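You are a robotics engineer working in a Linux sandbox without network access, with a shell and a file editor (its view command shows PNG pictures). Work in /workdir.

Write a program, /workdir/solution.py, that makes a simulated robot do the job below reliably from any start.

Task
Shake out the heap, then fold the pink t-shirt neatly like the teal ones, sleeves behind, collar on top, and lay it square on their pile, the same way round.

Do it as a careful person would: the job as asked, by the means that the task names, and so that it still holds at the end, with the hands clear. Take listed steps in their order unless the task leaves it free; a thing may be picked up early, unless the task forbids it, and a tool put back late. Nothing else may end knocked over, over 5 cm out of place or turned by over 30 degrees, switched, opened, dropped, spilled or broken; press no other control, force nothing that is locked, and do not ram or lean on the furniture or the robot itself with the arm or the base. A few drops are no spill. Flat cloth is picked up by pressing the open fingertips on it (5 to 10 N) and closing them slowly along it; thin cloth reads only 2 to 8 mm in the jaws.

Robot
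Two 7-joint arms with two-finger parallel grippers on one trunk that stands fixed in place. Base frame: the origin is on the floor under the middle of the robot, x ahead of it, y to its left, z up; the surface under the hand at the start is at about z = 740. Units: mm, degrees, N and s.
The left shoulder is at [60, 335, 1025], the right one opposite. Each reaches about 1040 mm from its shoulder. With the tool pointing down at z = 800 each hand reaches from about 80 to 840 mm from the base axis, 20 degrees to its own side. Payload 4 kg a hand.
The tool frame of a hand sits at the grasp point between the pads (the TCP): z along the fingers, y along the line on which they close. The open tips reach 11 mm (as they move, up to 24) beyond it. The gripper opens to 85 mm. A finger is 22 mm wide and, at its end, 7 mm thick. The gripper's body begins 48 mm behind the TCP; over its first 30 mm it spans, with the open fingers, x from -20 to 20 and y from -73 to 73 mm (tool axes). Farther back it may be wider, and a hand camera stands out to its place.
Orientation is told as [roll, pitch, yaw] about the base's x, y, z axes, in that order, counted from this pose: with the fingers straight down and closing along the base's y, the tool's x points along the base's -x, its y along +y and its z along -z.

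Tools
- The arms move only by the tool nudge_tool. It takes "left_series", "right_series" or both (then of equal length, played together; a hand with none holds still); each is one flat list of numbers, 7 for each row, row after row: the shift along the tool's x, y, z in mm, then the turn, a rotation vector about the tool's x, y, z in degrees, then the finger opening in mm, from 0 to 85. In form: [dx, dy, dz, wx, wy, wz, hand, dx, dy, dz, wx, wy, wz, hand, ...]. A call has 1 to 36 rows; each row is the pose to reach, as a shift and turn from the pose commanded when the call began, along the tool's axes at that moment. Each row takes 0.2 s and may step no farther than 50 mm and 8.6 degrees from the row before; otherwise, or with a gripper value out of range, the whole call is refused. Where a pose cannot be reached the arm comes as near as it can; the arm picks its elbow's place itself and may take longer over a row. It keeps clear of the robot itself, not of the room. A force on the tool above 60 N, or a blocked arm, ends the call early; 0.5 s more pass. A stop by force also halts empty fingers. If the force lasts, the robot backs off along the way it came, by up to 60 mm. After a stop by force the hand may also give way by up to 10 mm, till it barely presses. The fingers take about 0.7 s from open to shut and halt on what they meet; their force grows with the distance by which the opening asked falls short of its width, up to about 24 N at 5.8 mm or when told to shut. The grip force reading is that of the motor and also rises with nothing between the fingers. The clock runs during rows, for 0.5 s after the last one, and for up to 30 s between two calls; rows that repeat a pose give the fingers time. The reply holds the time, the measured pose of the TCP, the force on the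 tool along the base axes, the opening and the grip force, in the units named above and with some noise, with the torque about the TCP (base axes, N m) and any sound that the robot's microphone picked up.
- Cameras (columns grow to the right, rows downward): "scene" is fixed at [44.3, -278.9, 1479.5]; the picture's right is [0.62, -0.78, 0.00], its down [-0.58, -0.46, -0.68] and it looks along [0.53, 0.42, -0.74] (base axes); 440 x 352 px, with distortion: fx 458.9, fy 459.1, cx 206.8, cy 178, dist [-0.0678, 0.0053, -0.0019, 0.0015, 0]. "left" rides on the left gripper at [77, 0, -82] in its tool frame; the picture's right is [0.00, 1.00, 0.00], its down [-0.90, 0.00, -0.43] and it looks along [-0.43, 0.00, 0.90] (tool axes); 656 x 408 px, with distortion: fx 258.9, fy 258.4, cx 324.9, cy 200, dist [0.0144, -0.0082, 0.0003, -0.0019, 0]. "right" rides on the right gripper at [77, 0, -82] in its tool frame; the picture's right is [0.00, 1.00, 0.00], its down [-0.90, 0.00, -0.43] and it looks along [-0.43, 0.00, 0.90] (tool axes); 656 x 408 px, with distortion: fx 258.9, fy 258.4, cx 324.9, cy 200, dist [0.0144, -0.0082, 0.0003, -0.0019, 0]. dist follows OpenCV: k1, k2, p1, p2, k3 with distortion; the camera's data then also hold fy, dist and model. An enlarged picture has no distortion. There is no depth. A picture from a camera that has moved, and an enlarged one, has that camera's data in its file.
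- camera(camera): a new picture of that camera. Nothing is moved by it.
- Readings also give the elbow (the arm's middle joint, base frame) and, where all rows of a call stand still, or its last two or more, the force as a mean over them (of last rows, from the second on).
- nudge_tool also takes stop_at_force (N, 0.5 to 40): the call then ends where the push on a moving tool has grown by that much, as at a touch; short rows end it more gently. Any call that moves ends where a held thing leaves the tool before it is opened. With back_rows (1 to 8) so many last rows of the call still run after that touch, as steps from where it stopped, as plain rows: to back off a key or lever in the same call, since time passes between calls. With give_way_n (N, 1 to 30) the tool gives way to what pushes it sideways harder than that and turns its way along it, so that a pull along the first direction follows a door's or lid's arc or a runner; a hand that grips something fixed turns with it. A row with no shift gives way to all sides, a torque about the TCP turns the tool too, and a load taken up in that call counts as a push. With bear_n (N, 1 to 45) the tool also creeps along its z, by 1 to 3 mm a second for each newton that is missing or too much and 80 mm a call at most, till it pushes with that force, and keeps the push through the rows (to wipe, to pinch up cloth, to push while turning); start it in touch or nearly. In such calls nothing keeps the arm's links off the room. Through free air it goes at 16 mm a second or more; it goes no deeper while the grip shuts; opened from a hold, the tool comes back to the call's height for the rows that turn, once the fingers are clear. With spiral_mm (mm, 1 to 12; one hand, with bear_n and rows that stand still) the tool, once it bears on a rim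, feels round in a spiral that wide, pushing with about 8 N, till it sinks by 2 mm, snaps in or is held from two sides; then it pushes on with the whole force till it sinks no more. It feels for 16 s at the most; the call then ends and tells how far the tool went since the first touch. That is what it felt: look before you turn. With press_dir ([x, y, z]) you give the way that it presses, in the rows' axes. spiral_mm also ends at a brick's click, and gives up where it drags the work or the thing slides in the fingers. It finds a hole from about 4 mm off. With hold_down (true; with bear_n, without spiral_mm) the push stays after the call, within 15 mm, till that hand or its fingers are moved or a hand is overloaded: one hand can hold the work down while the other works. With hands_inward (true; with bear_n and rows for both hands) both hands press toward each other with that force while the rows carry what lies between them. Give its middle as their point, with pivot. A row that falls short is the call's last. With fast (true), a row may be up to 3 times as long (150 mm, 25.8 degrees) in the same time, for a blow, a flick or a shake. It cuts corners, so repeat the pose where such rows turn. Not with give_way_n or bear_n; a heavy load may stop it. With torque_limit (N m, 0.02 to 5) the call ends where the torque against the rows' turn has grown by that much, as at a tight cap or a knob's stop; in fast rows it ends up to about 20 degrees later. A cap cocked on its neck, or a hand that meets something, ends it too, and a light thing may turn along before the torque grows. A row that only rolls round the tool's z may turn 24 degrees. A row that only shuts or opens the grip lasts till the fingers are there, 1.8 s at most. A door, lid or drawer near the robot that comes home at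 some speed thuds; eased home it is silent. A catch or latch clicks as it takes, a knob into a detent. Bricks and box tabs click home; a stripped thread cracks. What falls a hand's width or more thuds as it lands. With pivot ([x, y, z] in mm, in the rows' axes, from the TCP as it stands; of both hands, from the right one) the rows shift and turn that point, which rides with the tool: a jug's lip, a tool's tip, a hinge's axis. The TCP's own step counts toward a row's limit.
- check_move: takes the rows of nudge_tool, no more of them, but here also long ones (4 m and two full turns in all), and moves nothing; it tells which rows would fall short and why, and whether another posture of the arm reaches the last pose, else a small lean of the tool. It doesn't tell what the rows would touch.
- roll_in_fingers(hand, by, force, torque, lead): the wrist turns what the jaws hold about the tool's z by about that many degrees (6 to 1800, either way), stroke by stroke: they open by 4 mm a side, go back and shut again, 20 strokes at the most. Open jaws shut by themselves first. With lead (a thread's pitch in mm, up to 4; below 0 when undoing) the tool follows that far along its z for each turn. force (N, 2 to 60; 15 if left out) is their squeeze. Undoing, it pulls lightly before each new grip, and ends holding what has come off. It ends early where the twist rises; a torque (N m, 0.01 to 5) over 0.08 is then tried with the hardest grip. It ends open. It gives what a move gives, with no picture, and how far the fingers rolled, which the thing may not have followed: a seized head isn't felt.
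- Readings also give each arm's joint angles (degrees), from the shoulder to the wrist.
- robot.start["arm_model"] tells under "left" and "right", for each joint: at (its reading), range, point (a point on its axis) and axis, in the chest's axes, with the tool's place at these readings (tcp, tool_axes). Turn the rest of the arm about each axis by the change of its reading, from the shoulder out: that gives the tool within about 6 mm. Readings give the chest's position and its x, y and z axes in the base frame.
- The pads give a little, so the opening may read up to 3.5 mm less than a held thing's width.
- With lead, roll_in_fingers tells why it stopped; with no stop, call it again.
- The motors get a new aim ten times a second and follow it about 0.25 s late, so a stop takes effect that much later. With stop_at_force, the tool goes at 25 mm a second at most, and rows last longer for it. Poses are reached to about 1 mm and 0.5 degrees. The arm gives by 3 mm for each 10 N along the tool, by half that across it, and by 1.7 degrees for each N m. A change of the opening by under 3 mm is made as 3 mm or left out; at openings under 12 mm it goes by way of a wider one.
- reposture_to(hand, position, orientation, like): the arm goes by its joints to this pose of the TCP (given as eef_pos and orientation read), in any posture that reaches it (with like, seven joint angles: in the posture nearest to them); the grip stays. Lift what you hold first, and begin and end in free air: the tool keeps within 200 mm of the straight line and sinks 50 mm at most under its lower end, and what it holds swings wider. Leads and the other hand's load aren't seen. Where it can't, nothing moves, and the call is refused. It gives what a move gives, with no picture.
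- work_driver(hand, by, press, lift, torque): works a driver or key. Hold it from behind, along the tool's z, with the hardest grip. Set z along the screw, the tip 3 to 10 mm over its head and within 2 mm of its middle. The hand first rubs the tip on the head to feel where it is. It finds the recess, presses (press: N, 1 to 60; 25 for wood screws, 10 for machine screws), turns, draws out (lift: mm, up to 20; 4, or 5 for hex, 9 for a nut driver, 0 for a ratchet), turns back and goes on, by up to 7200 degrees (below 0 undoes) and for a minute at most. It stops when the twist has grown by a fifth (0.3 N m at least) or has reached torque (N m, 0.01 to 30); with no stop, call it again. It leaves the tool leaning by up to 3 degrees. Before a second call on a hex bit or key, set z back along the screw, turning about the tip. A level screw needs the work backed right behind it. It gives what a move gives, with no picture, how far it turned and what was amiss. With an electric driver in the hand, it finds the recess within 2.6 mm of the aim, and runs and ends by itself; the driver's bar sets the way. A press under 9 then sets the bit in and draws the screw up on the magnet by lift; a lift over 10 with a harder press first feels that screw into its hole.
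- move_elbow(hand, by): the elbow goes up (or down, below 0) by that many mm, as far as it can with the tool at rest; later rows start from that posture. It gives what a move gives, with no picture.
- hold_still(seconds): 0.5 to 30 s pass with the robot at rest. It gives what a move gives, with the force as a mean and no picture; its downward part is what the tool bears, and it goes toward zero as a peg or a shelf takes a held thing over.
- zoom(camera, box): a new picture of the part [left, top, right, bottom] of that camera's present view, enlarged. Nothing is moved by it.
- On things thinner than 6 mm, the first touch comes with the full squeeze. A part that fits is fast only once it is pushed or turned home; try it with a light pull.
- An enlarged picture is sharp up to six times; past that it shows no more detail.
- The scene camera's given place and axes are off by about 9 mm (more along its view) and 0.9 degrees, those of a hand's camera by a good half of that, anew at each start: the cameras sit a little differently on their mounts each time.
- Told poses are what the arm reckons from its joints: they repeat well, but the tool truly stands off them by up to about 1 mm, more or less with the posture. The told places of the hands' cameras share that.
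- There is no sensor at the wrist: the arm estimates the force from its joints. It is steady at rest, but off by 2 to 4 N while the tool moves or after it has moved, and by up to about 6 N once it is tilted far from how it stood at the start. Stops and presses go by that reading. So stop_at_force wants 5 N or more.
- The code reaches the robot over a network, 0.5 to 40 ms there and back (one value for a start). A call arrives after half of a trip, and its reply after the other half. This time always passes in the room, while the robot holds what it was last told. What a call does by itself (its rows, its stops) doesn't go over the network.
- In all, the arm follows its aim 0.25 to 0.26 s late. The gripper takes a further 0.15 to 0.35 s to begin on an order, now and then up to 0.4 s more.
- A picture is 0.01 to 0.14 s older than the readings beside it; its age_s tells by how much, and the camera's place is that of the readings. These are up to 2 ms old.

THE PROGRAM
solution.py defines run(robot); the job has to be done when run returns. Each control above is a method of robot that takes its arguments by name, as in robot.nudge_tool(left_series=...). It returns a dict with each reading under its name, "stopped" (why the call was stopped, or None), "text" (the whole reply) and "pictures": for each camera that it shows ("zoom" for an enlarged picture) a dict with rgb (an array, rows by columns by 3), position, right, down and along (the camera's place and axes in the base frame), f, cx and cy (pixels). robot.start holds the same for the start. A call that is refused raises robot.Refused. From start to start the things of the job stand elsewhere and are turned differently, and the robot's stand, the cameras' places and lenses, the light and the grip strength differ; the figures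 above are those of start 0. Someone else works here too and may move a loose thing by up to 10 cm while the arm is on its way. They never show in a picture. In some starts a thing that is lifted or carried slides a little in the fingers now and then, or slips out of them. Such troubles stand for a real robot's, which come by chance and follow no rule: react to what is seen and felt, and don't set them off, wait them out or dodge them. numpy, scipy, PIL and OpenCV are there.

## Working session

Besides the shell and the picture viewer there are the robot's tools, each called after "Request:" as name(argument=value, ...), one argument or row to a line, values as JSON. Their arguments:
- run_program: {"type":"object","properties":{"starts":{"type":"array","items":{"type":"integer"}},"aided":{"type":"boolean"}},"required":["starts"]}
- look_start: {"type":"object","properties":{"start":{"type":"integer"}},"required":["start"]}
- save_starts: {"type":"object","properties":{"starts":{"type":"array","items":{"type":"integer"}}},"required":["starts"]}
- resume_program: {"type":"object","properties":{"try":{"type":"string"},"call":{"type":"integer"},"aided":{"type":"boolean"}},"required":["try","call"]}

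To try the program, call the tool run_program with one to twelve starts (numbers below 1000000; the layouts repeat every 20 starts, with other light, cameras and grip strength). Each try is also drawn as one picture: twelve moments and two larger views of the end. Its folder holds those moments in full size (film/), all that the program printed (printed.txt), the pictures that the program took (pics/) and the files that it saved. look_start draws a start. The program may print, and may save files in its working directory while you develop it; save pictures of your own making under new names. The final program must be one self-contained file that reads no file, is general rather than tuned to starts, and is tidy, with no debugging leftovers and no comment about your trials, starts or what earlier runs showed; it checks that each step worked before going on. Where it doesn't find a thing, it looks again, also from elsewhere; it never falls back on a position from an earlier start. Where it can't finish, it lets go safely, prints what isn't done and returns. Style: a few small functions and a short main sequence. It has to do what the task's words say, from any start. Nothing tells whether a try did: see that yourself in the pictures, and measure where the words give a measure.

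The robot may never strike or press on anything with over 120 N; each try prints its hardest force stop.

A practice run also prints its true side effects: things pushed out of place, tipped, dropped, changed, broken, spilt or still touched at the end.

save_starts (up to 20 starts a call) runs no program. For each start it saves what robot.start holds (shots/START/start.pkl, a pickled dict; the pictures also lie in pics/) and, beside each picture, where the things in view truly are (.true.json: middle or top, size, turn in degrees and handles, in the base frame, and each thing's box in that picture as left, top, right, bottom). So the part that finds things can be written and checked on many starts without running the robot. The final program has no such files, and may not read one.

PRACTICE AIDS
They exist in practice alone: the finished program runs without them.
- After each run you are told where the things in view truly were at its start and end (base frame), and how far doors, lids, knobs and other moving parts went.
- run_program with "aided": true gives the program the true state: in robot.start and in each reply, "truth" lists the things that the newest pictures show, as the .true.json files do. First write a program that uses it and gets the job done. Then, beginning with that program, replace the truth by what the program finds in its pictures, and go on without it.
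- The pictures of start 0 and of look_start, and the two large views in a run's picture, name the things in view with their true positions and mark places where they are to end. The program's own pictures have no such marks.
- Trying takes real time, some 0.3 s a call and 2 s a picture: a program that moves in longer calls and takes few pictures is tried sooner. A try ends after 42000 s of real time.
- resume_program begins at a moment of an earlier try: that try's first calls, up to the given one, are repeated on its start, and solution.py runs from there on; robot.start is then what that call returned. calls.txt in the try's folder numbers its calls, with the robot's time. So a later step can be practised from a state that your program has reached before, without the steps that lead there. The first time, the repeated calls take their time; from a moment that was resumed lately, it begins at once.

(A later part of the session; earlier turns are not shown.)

View /workdir/view/a.png

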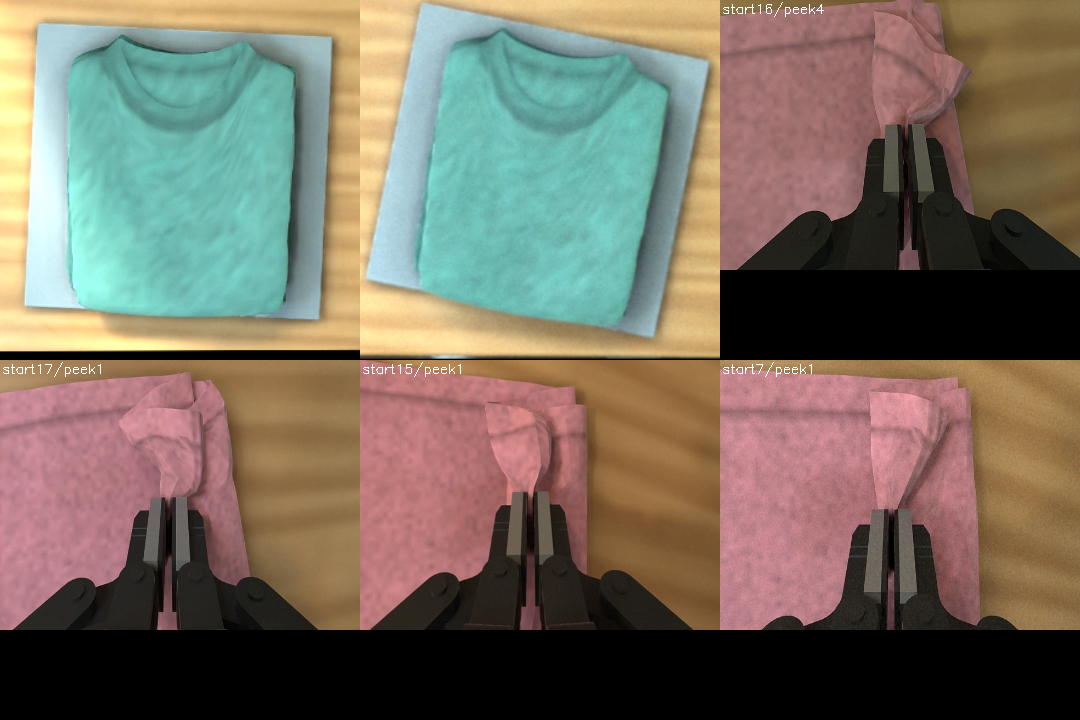

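```bash
cd /workdir; ls; wc -l src/*.py; cat src/a_arms.py src/b_see.py
```

```text
__pycache__
dev
pics
runs
shots
solution.py
src
start0
view
  207 src/a_arms.py
  182 src/b_see.py
  140 src/c_shape.py
  213 src/d_hands.py
  126 src/e_shake.py
  118 src/f_fold.py
   19 src/g_main.py
  104 src/z_debug.py
 1109 total
"""Shakes out the pink t-shirt, folds it like the teal ones and lays it on their pile."""
import itertools
from contextlib import suppress

import cv2
import numpy as np
from numpy.linalg import norm
from scipy import ndimage
from scipy.optimize import least_squares
from scipy.spatial.transform import Rotation as Rot

HANDS = ("left", "right")
SIDE = {"left": 1, "right": -1}
OTHER = {"left": "right", "right": "left"}
POSE = ("x", "y", "z", "yaw", "pitch", "roll", "grip")
DOWN = np.diag([-1.0, 1.0, -1.0])
UPPER_ARM, FOREARM, WRIST = 421.0, 314.0, 310.0
TABLE, PILE_TOP, TALLEST = 740.0, 790.0, 825.0


class Setback(Exception):
    """A step did not go as planned."""


class NoRoom(Setback):
    """A hand cannot get to a place."""


# ---------------------------------------------------------------- geometry

def unit(v):
    return np.asarray(v, float) / max(norm(v), 1e-9)


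def heading(v):
    return np.degrees(np.arctan2(v[1], v[0]))


def towards(angle):
    return np.stack([np.cos(np.radians(angle)), np.sin(np.radians(angle))], -1)


def left_of(v):
    return v[..., ::-1] * [-1, 1]


def wrapped(angle):
    return (angle + 180) % 360 - 180


def at(p, z, **more):
    return dict(x=p[0], y=p[1], z=z, **more)


def rot(yaw=0.0, pitch=0.0, roll=0.0):
    return Rot.from_euler("xyz", [roll, pitch, yaw], degrees=True).as_matrix() @ DOWN


def angle_between(a, b):
    return np.degrees(np.arccos(np.clip((np.trace(a.T @ b) - 1) / 2, -1, 1)))


# ---------------------------------------------------------------- arms

def from_shoulder(hand, p):
    return np.asarray(p[:3], float) - [60, 335 * SIDE[hand], 1025]


def strain(d, axes):
    """1 where a pose is too far from the shoulder, -1 where it is too near, and 0 where the arm reaches it."""
    w = d - WRIST * axes[:, 2]
    n = norm(w)
    elbow = np.arccos(np.clip((n * n + FOREARM ** 2 - UPPER_ARM ** 2) / (2 * n * FOREARM), -1, 1))
    return -1 if n < 296 else int(n > 708 or np.degrees(np.arccos(w @ axes[:, 2] / n) - elbow) > 98)


def attitude(hand, pose):
    """The tool's axes for a pose, tipped to or from the shoulder as far as reach demands."""
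    d, axes = from_shoulder(hand, pose), rot(*pose[3:6])
    way = strain(d, axes)
    if not way:
        return axes
    hinge, low, high = way * unit([d[1], -d[0], 0]), 0.0, 80.0 if way > 0 else 35.0
    for _ in range(9):
        mid = (low + high) / 2
        low, high = (mid, high) if strain(d, Rot.from_rotvec(hinge * mid, degrees=True).as_matrix() @ axes) == way else (low, mid)
    return Rot.from_rotvec(hinge * high, degrees=True).as_matrix() @ axes


def ball_joint(rotation):
    a, b, c = rotation.as_euler("ZYZ", degrees=True).tolist()
    return (a, b, c) if abs(a) < 100 else (wrapped(a + 180), -b, wrapped(c + 180))


def elbow_up(hand, position, axes):
    """Joint angles that reach a pose with the elbow straight above the line from shoulder to wrist."""
    mirror = np.diag([1.0, SIDE[hand], 1.0])
    axes = mirror @ axes @ mirror
    w = mirror @ from_shoulder(hand, position) - WRIST * axes[:, 2]
    n = np.clip(norm(w), 250, 725)
    rise = np.arccos((n * n + UPPER_ARM ** 2 - FOREARM ** 2) / (2 * n * UPPER_ARM))
    bend = np.arccos((n * n - UPPER_ARM ** 2 - FOREARM ** 2) / (2 * FOREARM * UPPER_ARM))
    swing, slope = np.arctan2(w[1], w[0]), np.arccos(unit(w)[2]) - rise
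    wrist = Rot.from_euler("ZY", [swing, slope + bend]).inv() * Rot.from_matrix(axes @ np.diag([-1, -1, 1]))
    return [*np.degrees([-swing, slope, 0, bend]).tolist(), *ball_joint(wrist)]


class Arms:
    """Moves the hands through absolute poses, each made of the parts named in POSE."""

    def __init__(self, robot):
        self.robot, self.read = robot, robot.start
        self.pose, self.axes = {}, {}
        for h in HANDS:
            width = self.read[h + "_gripper_width"]
            self.pose[h] = np.array([0, 0, 0, 160 * SIDE[h], 0, 0, 0.0 if width < 15 else min(85.0, width)])
            self.sync(h)

    def measured(self, h):
        return np.array(self.read[h + "_eef_pos"], float), rot(*self.read[h + "_orientation"][::-1])

    def sync(self, h):
        roll, pitch, yaw = self.read[h + "_orientation"]
        self.pose[h][:3], self.axes[h] = self.measured(h)
        self.pose[h][3:6] = self.pose[h][3] + wrapped(yaw - self.pose[h][3]), pitch, roll

    def holds(self, h):
        return self.pose[h][6] == 0 and self.read[h + "_gripper_width"] > 1.0

    def place(self, h, **key):
        """Brings an empty hand to a pose in free air, with its elbow up."""
        pose = np.array([key.get(k, v) for k, v in zip(POSE, self.pose[h])], float)
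        axes = attitude(h, pose)
        angles = Rot.from_matrix(axes @ DOWN).as_euler("xyz", degrees=True)
        try:
            self.read = self.robot.reposture_to(hand=h, position=pose[:3].tolist(), orientation=angles.tolist(),
                                                like=elbow_up(h, pose, axes))
        except self.robot.Refused as why:
            raise NoRoom(why)
        self.pose[h][3] = pose[3]
        self.sync(h)
        if norm(self.pose[h][:3] - pose[:3]) > 15:
            raise Setback(self.read["stopped"] or "the hand did not arrive")
        self.pose[h], self.axes[h] = np.append(pose[:6], self.pose[h][6]), axes

    def route(self, keys, step):
        hands = [h for h in HANDS if any(h in key for key in keys)]
        rows = [{h: (self.pose[h], self.axes[h]) for h in hands}]
        for key in keys:
            first = {h: rows[-1][h][0] for h in hands}
            last = {h: np.array([key.get(h, {}).get(k, v) for k, v in zip(POSE, first[h])], float) for h in hands}
            fewest = int(np.ceil(max(1, *[norm((last[h] - first[h])[:3]) / step for h in hands])))
            for n in range(fewest, fewest + 60):
                part = [{h: first[h] + (last[h] - first[h]) * (i + 1) / n for h in hands} for i in range(n)]
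                part = [{h: (p, attitude(h, p)) for h, p in row.items()} for row in part]
                turns = [angle_between(a[h][1], b[h][1]) for a, b in zip(rows[-1:] + part, part) for h in hands]
                if max(turns) < (24 if step > 50 else 8.4):
                    break
            rows += part
        return rows[1:]

    def series(self, h, rows):
        origin, axes = self.pose[h][:3], self.axes[h]
        return [float(v) for p, r in (row[h] for row in rows) for v in (
            *axes.T @ (p[:3] - origin), *Rot.from_matrix(axes.T @ r).as_rotvec(degrees=True), np.clip(p[6], 0, 85))]

    def go(self, *keys, step=45.0, **options):
        """Runs through keys ({hand: {part of POSE: value}}); a step over 50 mm a row makes a fast move."""
        rows, holding = self.route(keys, step), [h for h in HANDS if self.holds(h)]
        for part in (rows[i:i + 36] for i in range(0, len(rows), 36)):
            try:
                self.read = self.robot.nudge_tool(**{h + "_series": self.series(h, part) for h in part[0]},
                                                  **options, **({"fast": True} if step > 50 else {}))
            except self.robot.Refused as why:
                raise Setback(why)
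            stopped, short = self.read["stopped"], False
            for h, (pose, axes) in part[-1].items():
                self.pose[h], self.axes[h] = pose.copy(), axes
                position, true_axes = self.measured(h)
                short |= norm(position - pose[:3]) > 15 or angle_between(true_axes, axes) > 5
            if stopped or short or options or "out of reach" in self.read["text"]:
                for h in part[0]:
                    self.sync(h)
            if any(self.pose[h][6] == 0 and not self.holds(h) for h in holding):
                raise Setback("the shirt slipped from a hand")
            if stopped or short:
                if options:
                    return
                raise Setback(stopped) if stopped else NoRoom("a hand did not arrive")


def park(arms, hands=HANDS):
    """Takes empty hands up and apart, each as far as the other arm lets it, and then to their own sides."""
    middle = (arms.pose["left"][1] + arms.pose["right"][1]) / 2
    hands = sorted(hands, key=lambda h: arms.pose[h][0])
    low = [h for h in hands[::-1] if arms.pose[h][2] < 1000]
    for h in low * 3:
        x, y, z, yaw = arms.pose[h][:4]
        aside = at((x, SIDE[h] * max(SIDE[h] * y, min(SIDE[h] * middle + 190, 280))), 960, yaw=SIDE[h] * np.clip(SIDE[h] * yaw, 70, 220))
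        if h in low:
            with suppress(NoRoom):
                arms.go(*[{h: dict(z=880)}] * int(z < 860), {h: aside}, step=120)
                low.remove(h)
    for h in hands:
        spot = at((470, 430 if h == "left" else -290), 1040, yaw=180 * SIDE[h], pitch=0, roll=0)
        if norm(arms.pose[h][:6] - list(spot.values())) > 1:
            arms.place(h, **spot)


# ---------------------------------------------------------------- seeing

CORNER = np.array([980.0, 680.0])
GRID = np.stack(np.meshgrid(np.arange(CORNER[0], 150, -1), np.arange(CORNER[1], -600, -1), indexing="ij"), -1).astype(np.float32)
OVERVIEW = np.array([400.0, 0.0])


def project(pic, xy, z):
    d = np.concatenate([xy, np.full_like(xy[..., :1], z)], -1) - np.float32(pic["position"])
    x, y, depth = (d @ np.float32(pic[k]) for k in ("right", "down", "along"))
    x, y = x / np.maximum(depth, 1), y / np.maximum(depth, 1)
    k1, k2, p1, p2, _ = pic.get("dist", np.zeros(5))
    r = np.minimum(x * x + y * y, 3)
    s = 1 + k1 * r + k2 * r * r
    u = pic["f"] * (x * s + 2 * p1 * x * y + p2 * (r + 2 * x * x)) + pic["cx"]
    v = pic.get("fy", pic["f"]) * (y * s + p1 * (r + 2 * y * y) + 2 * p2 * x * y) + pic["cy"]
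    return np.float32(u), np.float32(v)


def from_above(pic, z):
    """The picture laid on the level z, at 1 mm a pixel, with GRID as its places."""
    return cv2.remap(pic["rgb"], *project(pic, GRID, z), cv2.INTER_LINEAR)


def sample(image, xy):
    xy = np.asarray(xy)
    values = ndimage.map_coordinates(image, (CORNER - xy.reshape(-1, 2)).T, order=1, mode="nearest", output=np.float32)
    return values.reshape(xy.shape[:-1])


def window(image, centre, half):
    i, j = np.round(CORNER - centre).astype(int)
    return image[max(i - half, 0):i + half + 1, max(j - half, 0):j + half + 1]


def blurred(image, sigma):
    return cv2.GaussianBlur(image.astype(np.float32), (0, 0), sigma)


def opened(mask, size):
    disc = cv2.getStructuringElement(cv2.MORPH_ELLIPSE, (size, size))
    return cv2.morphologyEx(mask.astype(np.uint8), cv2.MORPH_OPEN, disc) > 0


def largest(mask):
    n, labels, stats, _ = cv2.connectedComponentsWithStats(mask.astype(np.uint8))
    return labels == 1 + np.argmax(stats[1:, 4]) if n > 1 else mask


def depth_in(mask):
    """For each place, how far it lies inside the mask; below zero outside."""
    inside, outside = (cv2.distanceTransform(m.astype(np.uint8), cv2.DIST_L2, 5) for m in (mask, ~mask))
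    return np.minimum(inside, 999) - np.minimum(outside, 999)


def outline_of(mask):
    contour = max(cv2.findContours(mask.astype(np.uint8), cv2.RETR_EXTERNAL, cv2.CHAIN_APPROX_NONE)[0], key=len)
    return CORNER - contour[:, 0, ::-1]


def colours(rgb, wood_tone=None):
    """Masks of the colours that matter, judged against the tone of the table's wood, and that tone."""
    c = np.log(blurred(rgb, 1.2) + 3)
    tone = np.stack([c[..., 0] - c[..., 1], c[..., 2] - c[..., 1], c[..., 1]], -1)
    if wood_tone is None:
        wood_tone = np.median(tone[(tone[..., 0] > 0.1) & (tone[..., 1] < -0.15) & (rgb.max(-1) > 40)], 0)
    red, blue, light = np.moveaxis(tone - wood_tone, -1, 0)
    return dict(wood=(abs(red) < 0.17) & (abs(blue + 0.04) < 0.23) & (light > -1.1),
                pink=(red > -0.03) & (blue > 0.22) & (light > -1.6),
                purple=(red > -0.2) & (blue > 0.72) & (light > -2.2),
                green=(red < -0.3) & (blue < 0.2) & (light > -1.5),
                teal=(red < -0.52) & (abs(blue - 0.33) < 0.15) & (light > -0.6)), wood_tone


def displacement(first, second, centre, half, reach, z):
    """How much farther the second picture sees the things round `centre` than the first does."""
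    a, b = (cv2.cvtColor(from_above(p, z), cv2.COLOR_RGB2GRAY) for p in (first, second))
    match = cv2.matchTemplate(window(b, centre, half + reach), window(a, centre, half), cv2.TM_CCOEFF_NORMED)
    return reach - np.array(np.unravel_index(match.argmax(), match.shape))


def image_plane(pic):
    return np.array([pic["right"], pic["down"]]).T


class Cloth:
    """A shirt as seen from above."""

    def __init__(self, rgb, mask, masks):
        self.mask = mask
        self.motif = largest(opened(masks["purple"], 5) & mask)
        self.face_up = self.motif.sum() > 300
        self.area, self.centre = mask.sum(), GRID[mask].mean(0, dtype=float)
        self.light = np.log(rgb.mean(-1, dtype=np.float32) + 3)
        self.depth = depth_in(mask)
        self.outline = outline_of(mask)


class Eye:
    """The left hand's camera, and what it has learnt about the free room on the table."""

    def __init__(self, arms):
        self.arms, self.error, self.right_edge = arms, np.zeros(2), 0
        self.taken = np.zeros((2, *GRID.shape[:2]), bool)
        self.table = self.room = self.headroom = self.pile_shows = None

    def hover(self, spot, yaw=180):
        park(self.arms, HANDS if self.arms.pose["left"][2] < 1000 else ["right"])
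        spot = np.clip(spot, [380, -160], [660, 500])
        self.arms.place("left", **at(spot + 41 * towards(yaw), 1245, yaw=yaw, pitch=22, roll=0))
        self.arms.go({"left": dict(grip=85)})

    def picture(self, box=None):
        robot = self.arms.robot
        pic = robot.zoom(camera="left", box=box)["pictures"]["zoom"] if box else robot.camera(camera="left")["pictures"]["left"]
        return {**pic, "position": pic["position"] + image_plane(pic) @ self.error}

    def calibrate(self):
        """Finds the shift of the camera on its mount that makes two views, a quarter turn apart, agree."""
        views = []
        for yaw in (90, 180):
            self.hover(OVERVIEW + [40, 0], yaw)
            views.append(self.picture([160, 20, 490, 300]))
        seen = displacement(*views, np.array(views[0]["position"][:2]), 130, 28, TABLE)
        if abs(seen).max() < 28:
            self.error = np.linalg.solve((image_plane(views[0]) - image_plane(views[1]))[:2], seen)

    def survey(self, spot):
        """Takes a wide picture and renews the maps of the distance to any thing (room) and to tall things (headroom)."""
        self.hover(spot)
        wide = self.picture()
        in_view = {**wide, "rgb": np.full_like(wide["rgb"], 255)}
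        in_view["rgb"][250:] = 0
        masks, tone = colours(from_above(wide, TABLE))
        hull = cv2.convexHull(cv2.findNonZero(opened(masks["wood"], 41).astype(np.uint8)))
        self.table = cv2.fillConvexPoly(np.zeros(GRID.shape[:2], np.uint8), hull, 1) > 0
        self.right_edge = min(self.right_edge, GRID[self.table][:, 1].min())
        for level, z in enumerate((TABLE, TALLEST)):
            masks = colours(from_above(wide, z), tone)[0]
            things = opened(~opened(masks["wood"], 9), 15)
            if z == TALLEST:
                things &= (depth_in(self.taken[0]) > -12) & (depth_in(opened(masks["teal"], 31)) < -75)
                self.pile_shows = window(opened(masks["teal"], 23), spot, 230).any()
            seen = (from_above(in_view, z)[..., 0] == 255) & (depth_in(self.shirt_in(masks)) < -12)
            self.taken[level] = np.where(seen, things, self.taken[level])
        beyond_near_edge = GRID[..., 0] > GRID[self.table][:, 0].min() + 50
        self.room, self.headroom = (depth_in(~(taken & beyond_near_edge)) for taken in (self.taken.any(0), self.taken[1]))
        return wide, tone

    def shirt_in(self, masks):
        pink = largest(opened((masks["pink"] | masks["purple"]) & self.table, 5))
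        leaf = opened(masks["green"], 5) & (depth_in(pink) > -15)
        return ndimage.binary_fill_holes(pink | leaf)

    def pile_in(self, masks):
        return ndimage.binary_fill_holes(largest(opened(masks["teal"] & self.table, 7)))

    def find(self, pick, spot, z):
        """What `pick` makes of the colours at the level z, seen from above `spot` first and from elsewhere if need be."""
        spots = [spot, OVERVIEW, OVERVIEW + [0, 330], OVERVIEW + [0, -160], OVERVIEW + [200, 150]]
        for attempt in range(8):
            wide, tone = self.survey(spots[0])
            mask = pick(colours(from_above(wide, z), tone)[0])
            if mask.sum() < 9000:
                spots = spots[1:] or [OVERVIEW]
            elif abs(GRID[mask][:, 1].mean() - spots[0][1]) > 130 and attempt < 7:
                spots.insert(0, np.array([spots[0][0], GRID[mask][:, 1].mean()]))
            else:
                u, v = project(wide, outline_of(mask), z)
                box = np.clip([u.min() - 14, v.min() - 14, u.max() + 14, v.max() + 14], 0, [655, 407] * 2)
                rgb = from_above(self.picture([int(b) for b in box]), z)
                masks = colours(rgb, tone)[0]
                return Cloth(rgb, pick(masks), masks)
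        raise Setback("a shirt is not in sight")

    def shirt(self, spot=OVERVIEW, z=TABLE + 5):
        return self.find(self.shirt_in, spot, z)

    def pile(self, spot):
        return self.find(self.pile_in, spot, PILE_TOP - 14)
```

```bash
cd /workdir; cat src/c_shape.py src/d_hands.py
```

```text
# ---------------------------------------------------------------- reading the shirt's shape

# Half of the flat shirt's outline, as (distance from the hem, distance from the middle line).
PATTERN = dict(hem=[(0, 0), (0, 150)], side=[(12, 162), (245, 162)], sleeve=[(390, 148), (374, 190), (335, 240)],
               shoulder=[(391, 145), (410, 98), (430, 62)], neck=[(433, 44), (424, 25), (422, 0)])
BODY = ("hem", "side", "shoulder", "neck")


class Frame:
    """Places on the table, counted from an origin: first along `turn`, then to the left of it."""

    def __init__(self, origin, turn):
        self.origin, self.turn = np.asarray(origin, float), wrapped(turn)
        self.ahead, self.left = towards(turn), towards(turn + 90)

    def __call__(self, points):
        return self.origin + np.asarray(points, float) @ [self.ahead, self.left]

    def local(self, places):
        return (places - self.origin) @ np.transpose([self.ahead, self.left])


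def mirrored(points):
    return np.array([(ahead, side * left, *rest) for ahead, left, *rest in points for side in (-1, 1)])


def pattern(*names):
    """Points along the named parts of the pattern, on both sides."""
    lines = [line for name in names for line in zip(PATTERN[name], PATTERN[name][1:])]
    return mirrored(np.concatenate([np.linspace(a, b, int(norm(np.subtract(a, b)) / 12) + 2) for a, b in lines]))


def fit_outline(depth, points, guesses, softnesses=(40, 10)):
    """The frame that lays the points best on an outline, and their mean misfit from 0 to 1."""
    def misfit(v, soft):
        d = sample(depth, Frame(v[:2], v[2])(points))
        return d / np.hypot(d, soft)

    def slopes(v, soft):
        return np.stack([(misfit(v + s, soft) - misfit(v - s, soft)) / (2 * s.sum()) for s in np.diag([1.5, 1.5, 0.4])], 1)

    fits = []
    for guess in guesses:
        v = [*guess.origin, guess.turn]
        for soft in softnesses:
            fit = least_squares(misfit, v, slopes, x_scale=(4, 4, 1), args=(soft,), max_nfev=25)
            v = fit.x
        fits.append((Frame(v[:2], v[2]), 2 * fit.cost / len(points)))
    return min(fits, key=lambda f: f[1])


def frame_by_collar(cloth):
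    """The shirt's frame, from the hem's middle toward the collar, if collar and shoulders show in the outline."""
    points, line = pattern("neck", "neck", "shoulder"), cloth.outline
    guesses = []
    for neck, a, b in zip(line[::6], np.roll(line, 120, 0)[::6], np.roll(line, -120, 0)[::6]):
        guesses += [Frame(neck - 422 * towards(turn), turn) for turn in heading(a - b) + np.array([-90, 90])]
    guesses = [g for g in guesses if sample(cloth.depth, g([(340, 0)])) > 40]
    guesses.sort(key=lambda g: np.minimum(abs(sample(cloth.depth, g(points))), 25).mean())
    frame, misfit = fit_outline(cloth.depth, points, guesses[:8] or [Frame(cloth.centre, 0)], (15, 6))
    return frame if misfit < 0.2 else None


def frame_by_body(cloth):
    """The shirt's frame, if most of its outline is that of the flat shirt."""
    guesses = [Frame(cloth.centre - 225 * towards(turn), turn) for turn in range(0, 360, 30)]
    frame, misfit = fit_outline(cloth.depth, pattern(*BODY), guesses)
    return frame if misfit < 0.3 and cloth.area > 125000 else None


def frame_by_hem(cloth, hem):
    """The shirt's frame, roughly, if its whole length lies spread behind the hem."""
    ahead = unit(left_of(hem[0][0] - hem[1][0]))
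    frame = Frame((hem[0][0] + hem[1][0]) / 2, heading(ahead * (ahead @ (cloth.centre - hem[0][0]))))
    body = frame.local(GRID[cloth.mask][::9])
    if cloth.area > 92000 and body[:, 0].max() > 385:
        lower, upper = (body[abs(body[:, 0] - along) < 30, 1].mean() for along in (50, 190))
        return Frame(frame((0, lower)), frame.turn + heading((140, upper - lower)) / 2)


def to_edge(cloth, start, direction):
    return np.argmax(sample(cloth.depth, start + np.arange(500)[:, None] * direction) < 0)


def sleeve_tip(cloth, frame, side):
    """How far along the shirt a sleeve stands out most, and how far out that is."""
    outline = frame.local(cloth.outline) * [1, side]
    outline = outline[abs(outline[:, 0] - 315) < 30]
    return outline[outline[:, 1] > outline[:, 1].max() - 5, 0].mean(), outline[:, 1].max()


def ready_to_fold(cloth, frame, slack):
    """Whether the shirt lies flat on its face, collar toward the robot and sleeves out."""
    sleeves = min(sleeve_tip(cloth, frame, side)[1] for side in (-1, 1))
    return (not cloth.face_up and abs(frame.turn) > 148 and sleeves > max(205 - 10 * slack, 180)
            and abs(sample(cloth.depth, frame(pattern(*BODY)))).max() < min(9 + slack, 15))


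def box_of(cloth, turn):
    """The rectangle round a folded shirt: a frame at its middle, within 45 degrees of `turn`, and its length and width."""
    body = GRID[cloth.mask][::5]
    boxes = [(frame, np.percentile(frame.local(body), (1.5, 98.5), axis=0))
             for frame in (Frame(cloth.centre, turn + t) for t in np.arange(-45, 45, 0.5))]
    frame = min(boxes, key=lambda box: np.prod(box[1][1] - box[1][0]))[0]
    low, high = np.percentile(frame.local(body), (0.2, 99.8), axis=0)
    return Frame(frame((low + high) / 2), frame.turn), high - low + 4


def tips_of(cloth):
    """The corners of the outline, as (place, outward direction, bluntness)."""
    blunt = sample(blurred(cloth.mask, 16), cloth.outline)
    corners = (blunt == ndimage.minimum_filter1d(blunt, 51, mode="wrap")) & (blunt < 0.45)
    body = GRID[cloth.mask]
    return [(p, unit(p - body[norm(body - p, axis=1) < 40].mean(0)), b) for p, b in zip(cloth.outline[corners], blunt[corners])]


def stitched(cloth, p, q):
    """How much of the edge from p to q has the hem's line of stitches just inside it."""
    inward = unit(left_of(p - q))
    inward *= np.sign(inward @ (cloth.centre - p))
    line = np.linspace(p, q, 250)[20:-20]
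    bulge = ndimage.gaussian_filter1d(sample(cloth.depth, line), 6)
    band = sample(cloth.light, line[:, None] + (np.arange(7, 26) - bulge[:, None])[..., None] * inward)
    band = ndimage.gaussian_filter(band, (7, 0.8))
    ridge = (np.minimum(band[:, :-8], band[:, 8:]) - band[:, 4:-4]).max(1)
    return np.mean(ridge > 0.075) if abs(bulge).max() < 40 else -1


def find_hem(cloth, doubt):
    """The two corners between which the hem shows best, as a long, stitched edge with square ends; else None."""
    def score(a, b):
        edge = a[0] - b[0]
        square = min(a[1] @ unit(edge), -b[1] @ unit(edge))
        return 8 * stitched(cloth, a[0], b[0]) + min(norm(edge), 310) / 80 + 1.4 * square - 12 * max(a[2], b[2]) - 3.3

    pairs = [(a, b) for a, b in itertools.combinations(tips_of(cloth), 2) if 185 < norm(a[0] - b[0]) < 345]
    best = max(pairs, key=lambda pair: score(*pair), default=None)
    return best if best and score(*best) > -doubt else None


# ---------------------------------------------------------------- taking hold and letting go

HAND_BULK = np.array([(0, 0, -60), (62, 0, -82), (0, 0, -150), (0, 0, -230), (0, 0, -310)])


def finger_length(opening):
    return np.interp(opening, (0, 30, 50, 70, 85), (23.7, 23.3, 20.9, 16, 11))


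def has_room(eye, place, axes, opening):
    """Whether a hand with its fingertips on the table stays clear of the things round it."""
    fingers = [(side * x, opening / 2 + y, z) for side in (-1, 1) for x, y, z in ((11, 8, 22), (12, 26, -8), (20, 32, -45))]
    parts = mirrored(fingers + [(102, 25, -62)]) @ axes.T + [*place, 0] - axes[:, 2] * finger_length(opening)
    room = np.minimum(sample(eye.room, parts[:, :2]) + np.interp(parts[:, 2], (12, 20, 58, 60), (0, 12, 12, 999)), sample(eye.headroom, parts[:, :2]))
    return parts[-1, 2] > 35 and room[parts[:, 2] < TALLEST - TABLE + 10].min() > 10


def stances(eye, hand, inner, outward, opening, most_twist, liked_yaw):
    """The stances in which a hand can close its jaws about along `outward` with both tips level, with their costs and bulk."""
    found = []
    for swing, pitch, flip in itertools.product(range(-60, 61, 10), range(-42, 43, 6), (-90, 90)):
        yaw = 140 * SIDE[hand] + wrapped(heading(outward) + swing + flip - 140 * SIDE[hand])
        axes, middle = rot(yaw, pitch), inner + towards(heading(outward) + swing) * opening / 2
        inset = next((d for d in (0, 8, 16, 26, 40) if has_room(eye, middle - d * outward, axes, opening)), None)
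        place = [*middle - (inset or 0) * outward, TABLE] - 24 * axes[:, 2]
        if (inset is not None and not any(strain(from_shoulder(hand, place) * k, axes) for k in (0.98, 1.008))
                and abs(elbow_up(hand, place, axes)[6]) < most_twist):
            cost = abs(swing) + 1.3 * inset + abs(pitch) / 3 + abs(yaw - liked_yaw) / 8
            found.append((cost, (inner - inset * outward, outward, yaw, pitch), place + HAND_BULK @ axes.T))
    return sorted(found, key=lambda stance: stance[0])[:60]


def with_stances(eye, grips, opening, most_twist=145, wrists_apart=220):
    """Adds the best yaw and pitch to each grip ({hand: (place of the inner finger, outward direction)})."""
    def cost(choice):
        return sum(stance[0] for stance in choice) + max(wrists_apart - norm(choice[0][2][-1] - choice[-1][2][-1]), 0) / 7

    turn = wrapped(heading(grips["left"][0] - grips["right"][0]) - 90) if len(grips) == 2 else None
    options = [stances(eye, h, *grip, opening, most_twist, 180 * SIDE[h] if turn is None else turn + 90 * SIDE[h]) for h, grip in grips.items()]
    for choice in sorted(itertools.product(*options), key=cost):
        if turn is None or norm(choice[0][2][:, None] - choice[1][2], axis=-1).min() > 112:
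            return {h: stance[1] for h, stance in zip(grips, choice)}
    raise NoRoom("the hands have no room to take hold")


def scoop_path(inner, outward, yaw, pitch, opening, level, thickness):
    """Poses in which one finger rests on the cloth at `inner` while the other sweeps the edge up against it."""
    side = np.sign(rot(yaw)[:2, 1] @ outward)
    roll = -side * np.degrees(np.arcsin(thickness / opening))
    axes = rot(yaw, pitch, roll)
    grips = opening * np.array([1, 1, 0.8, 0.6, 0.4, 0.2, 0, 0, 0])
    path = []
    for i, (lagging, grip) in enumerate(zip(grips, grips[1:])):
        resting, sweeping = (axes @ [0, k * side * lagging / 2, finger_length(lagging)] for k in (-1, 1))
        z = level - 1.5 - sweeping[2] + 10 * abs(np.sin(np.radians(pitch))) + 0.6 * thickness * (1 - lagging / opening) ** 2
        path.append(at(inner - resting[:2], z, yaw=yaw + 0.7 * (i % 2), pitch=pitch, roll=roll, grip=grip))
    return path


def approach(arms, poses):
    """Brings the hands over their places, the far one first or, if the near one is in its way, that one first."""
    for order in (-1, 1):
        park(arms, [h for h in HANDS if len(poses) == 2 or h not in poses])
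        with suppress(NoRoom):
            for h in sorted(poses, key=lambda h: order * poses[h]["x"]):
                arms.place(h, **{**poses[h], "z": 930})
            return
    raise NoRoom("the arms are in each other's way")


def scoop(arms, grips, opening, thickness=0.0, level=TABLE):
    """Takes hold of the cloth; grips is {hand: (place of the inner finger, outward direction, yaw, pitch)}."""
    paths = {h: scoop_path(*grip, opening, level, thickness) for h, grip in grips.items()}
    approach(arms, {h: path[0] for h, path in paths.items()})
    arms.go({h: {**path[0], "z": level + 125} for h, path in paths.items()}, step=120)
    arms.go({h: {**path[0], "z": path[0]["z"] + 15} for h, path in paths.items()},
            *[dict(zip(paths, keys)) for keys in zip(*paths.values())])
    if not all(arms.holds(h) for h in grips):
        raise Setback("the jaws closed on nothing")


def pluck(arms, place):
    """Pinches the cloth from above with one hand, at whatever height it lies."""
    h = "left" if place[1] > 0 else "right"
    park(arms)
    arms.place(h, **at(place, 950, yaw=180 * SIDE[h]))
    arms.go({h: dict(z=880, grip=50)})
    arms.go({h: dict(z=TABLE + 15)}, stop_at_force=6)
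    arms.go(*[{h: dict(grip=grip)} for grip in (50, 50, 50, 40, 30, 20, 10, 0, 0, 0)], bear_n=6)
    if not arms.holds(h):
        raise Setback("the jaws closed on nothing")


def let_go(arms, hands, ahead, opening=24):
    """Opens the hands and wipes them off forward, so that the edge they held falls flat."""
    start = {h: arms.pose[h].copy() for h in hands}
    arms.go(*[{h: at(start[h][:2] + s * ahead, start[h][2] + z, grip=opening) for h in hands}
              for s, z in ((1, 1), (2, 2), (4, 4), (20, 12), (34, 45), (34, 90))])


def span(arms):
    """Middle, turn and length of the line from the right hand to the left."""
    left, right = (arms.pose[h][:2] for h in HANDS)
    return (left + right) / 2, wrapped(heading(left - right) - 90), norm(left - right)


def abreast(arms, middle, z, turn, width, tilt=None):
    """Both hands side by side, facing along `turn`; they turn with the line between them, and `tilt` points them ahead."""
    key = {}
    for h in HANDS:
        yaw = SIDE[h] * np.clip(SIDE[h] * (arms.pose[h][3] + turn - span(arms)[1]), 30, 235)
        key[h] = at(middle + SIDE[h] * left_of(towards(turn)) * width / 2, z, yaw=yaw)
        if tilt is not None:
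            along, across = towards(yaw - turn)
            key[h].update(pitch=max(SIDE[h] * across, 0) * max(280 - width, 0) / 4 - tilt * along, roll=-tilt * across)
    return key


def roomiest(eye, shape, xs, ys, turns, liking):
    """The frame in which the points of shape (ahead, left, room wanted) lack the least room."""
    x, y, turn = (v.reshape(-1, 1) for v in np.meshgrid(xs, ys, turns))
    ahead, left, wanted = np.transpose(shape)
    origin, d = np.stack([x, y], -1), towards(turn)
    lack = np.maximum(wanted - sample(eye.room, origin + ahead[:, None] * d + left[:, None] * left_of(d)), 0)
    best = np.argmin((lack ** 2).sum(1) + liking(x, y, turn)[:, 0])
    return Frame(origin[best, 0], float(turn[best, 0]))


# ---------------------------------------------------------------- shaking and laying down

def hand_track(width):
    """Where the hands come low as they lay the shirt down, with the room that they want there."""
    return mirrored([(ahead, width / 2, 50) for ahead in range(-35, 150, 30)])


def lay_down(arms, eye, stance, end, width, way):
    """Draws the hanging shirt along `way` (ahead of `end`, height) onto the table; gives where the hands let go."""
    low = np.clip(950 - 4 * sample(eye.room, end(hand_track(width)[:, :2])).min(), 774, 880)
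    keys = [stance(end((ahead, 0)), max(z, low)) for ahead, z in way + [(170, 900), (45, 800), (0, 0)]]
    arms.go(keys[0], step=100)
    arms.go(*keys[1:], step=100)
    let_go(arms, list(keys[0]), -end.ahead)
    return [np.array([pose["x"], pose["y"]]) for pose in keys[-1].values()]


def trail_out(arms, eye, hand):
    """Shakes the shirt from one hand and draws it out on the table, its lowest corner farthest."""
    strip = [*hand_track(0), *mirrored([(ahead, 70, 25) for ahead in range(100, 560, 70)])]
    end = roomiest(eye, strip, range(320, 420, 20), range(-300, 60, 20), range(0, 50, 5),
                   lambda x, y, turn: (x - 320) * 3 + (turn - 30) ** 2 / 2 + abs(y + 180))
    top = np.array([560, end.origin[1] + 140])
    arms.go({hand: dict(z=max(arms.pose[hand][2], 900))}, {hand: at(top, 1320, yaw=180 * SIDE[hand], pitch=0, roll=0)},
            *[{hand: at(top - s * end.ahead, 1320 - s)} for s in (70, 0, 70, 0)], step=120)
    return lay_down(arms, eye, lambda p, z: {hand: at(p, z)}, end, 0, [(540, 1295), (290, 1080)])


def shake_between_hands(arms, hold):
    """Lifts the shirt with both hands, spreads it between them and shakes it; gives the hands' distance and tilt."""
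    (start, turn, width), middle, height = span(arms), np.array([520, -20]), 1200
    tilt = 50 if hold == "shoulders" else 0
    arms.go({h: dict(z=855 - 25 * SIDE[h] * np.sin(np.radians(turn))) for h in HANDS},
            abreast(arms, start * 0.8 + middle * 0.2, 930, turn * 0.55, width * 0.97),
            abreast(arms, middle, height, 0, width * 0.97, tilt), step=100)
    widest = dict(tips=470, hem=295, turn=width, shoulders=width + 8)[hold]
    if widest > width + 20:
        arms.go(abreast(arms, middle, height, 0, widest), stop_at_force=4)
    width = span(arms)[2] - 14 if arms.read["stopped"] else max(widest, width)
    arms.go(*[abreast(arms, middle + [s, 0], height - s, 0, width - 10) for s in (0, 45, -20, 45, -20, 0)], step=140)
    return width, tilt


def spread_out(arms, eye, hold):
    """Shakes the shirt from two hands and lays it out, with room for what comes after that kind of hold."""
    width, tilt = shake_between_hands(arms, hold)
    if hold == "turn":
        way = [(200, 1195), (190, 1000)]
        end = roomiest(eye, [*hand_track(width), *mirrored([(200, 170, 20)])], range(470, 640, 20), range(-40, 140, 20), [-88],
                       lambda x, y, turn: (x - 470) + abs(y - 40))
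    else:
        def liking(x, y, turn):
            rightmost = y + 470 * np.sin(np.radians(turn)) - width / 2
            return 4 * x + turn ** 2 + y ** 2 / 40 + 1000 * np.maximum(eye.right_edge + 150 - rightmost, 0)

        way = [(470, 1195), (450, 1135)]
        shape = {"tips": [(ahead, min(width / 2, 185), 20) for ahead in (110, 220, 330)],
                 "hem": [(120, 157, 15), (250, 190, 15), (330, 215, 15), (380, 130, 40)],
                 "shoulders": [(40, 240, 50), (120, 200, 15), (250, 162, 20), (340, 162, 65)]}[hold]
        end = roomiest(eye, [*hand_track(width), *mirrored(shape)], range(360 if hold == "shoulders" else 335, 400, 10),
                       range(-200, 120, 10), range(-18, 25, 3), liking)
    return lay_down(arms, eye, lambda p, z: abreast(arms, p, z, end.turn, width, tilt * min(max(z - 810, 0) / 150, 1)), end, width, way)


def put_down(arms, eye):
    """After a setback: lays down whatever is still held, and parks the hands; gives where it was let go."""
    for attempt in range(4):
        try:
            holding = [h for h in HANDS if arms.holds(h)]
            if attempt == 0 and holding and arms.pose[holding[-1]][2] > 900:
                arms.go(*[{OTHER[holding[-1]]: dict(grip=40)}] * 3)
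                park(arms, [OTHER[holding[-1]]])
                return trail_out(arms, eye, holding[-1])
            if attempt < 2 and holding:
                arms.go({h: dict(z=min(arms.pose[h][2], 880)) for h in holding})
            arms.go(*[{h: dict(grip=30) for h in HANDS}] * 3)
            for h in HANDS if attempt else ():
                arms.place(h, z=max(arms.pose[h][2], 930))
            park(arms)
            break
        except Setback as why:
            print("While letting go:", why)
    return []
```

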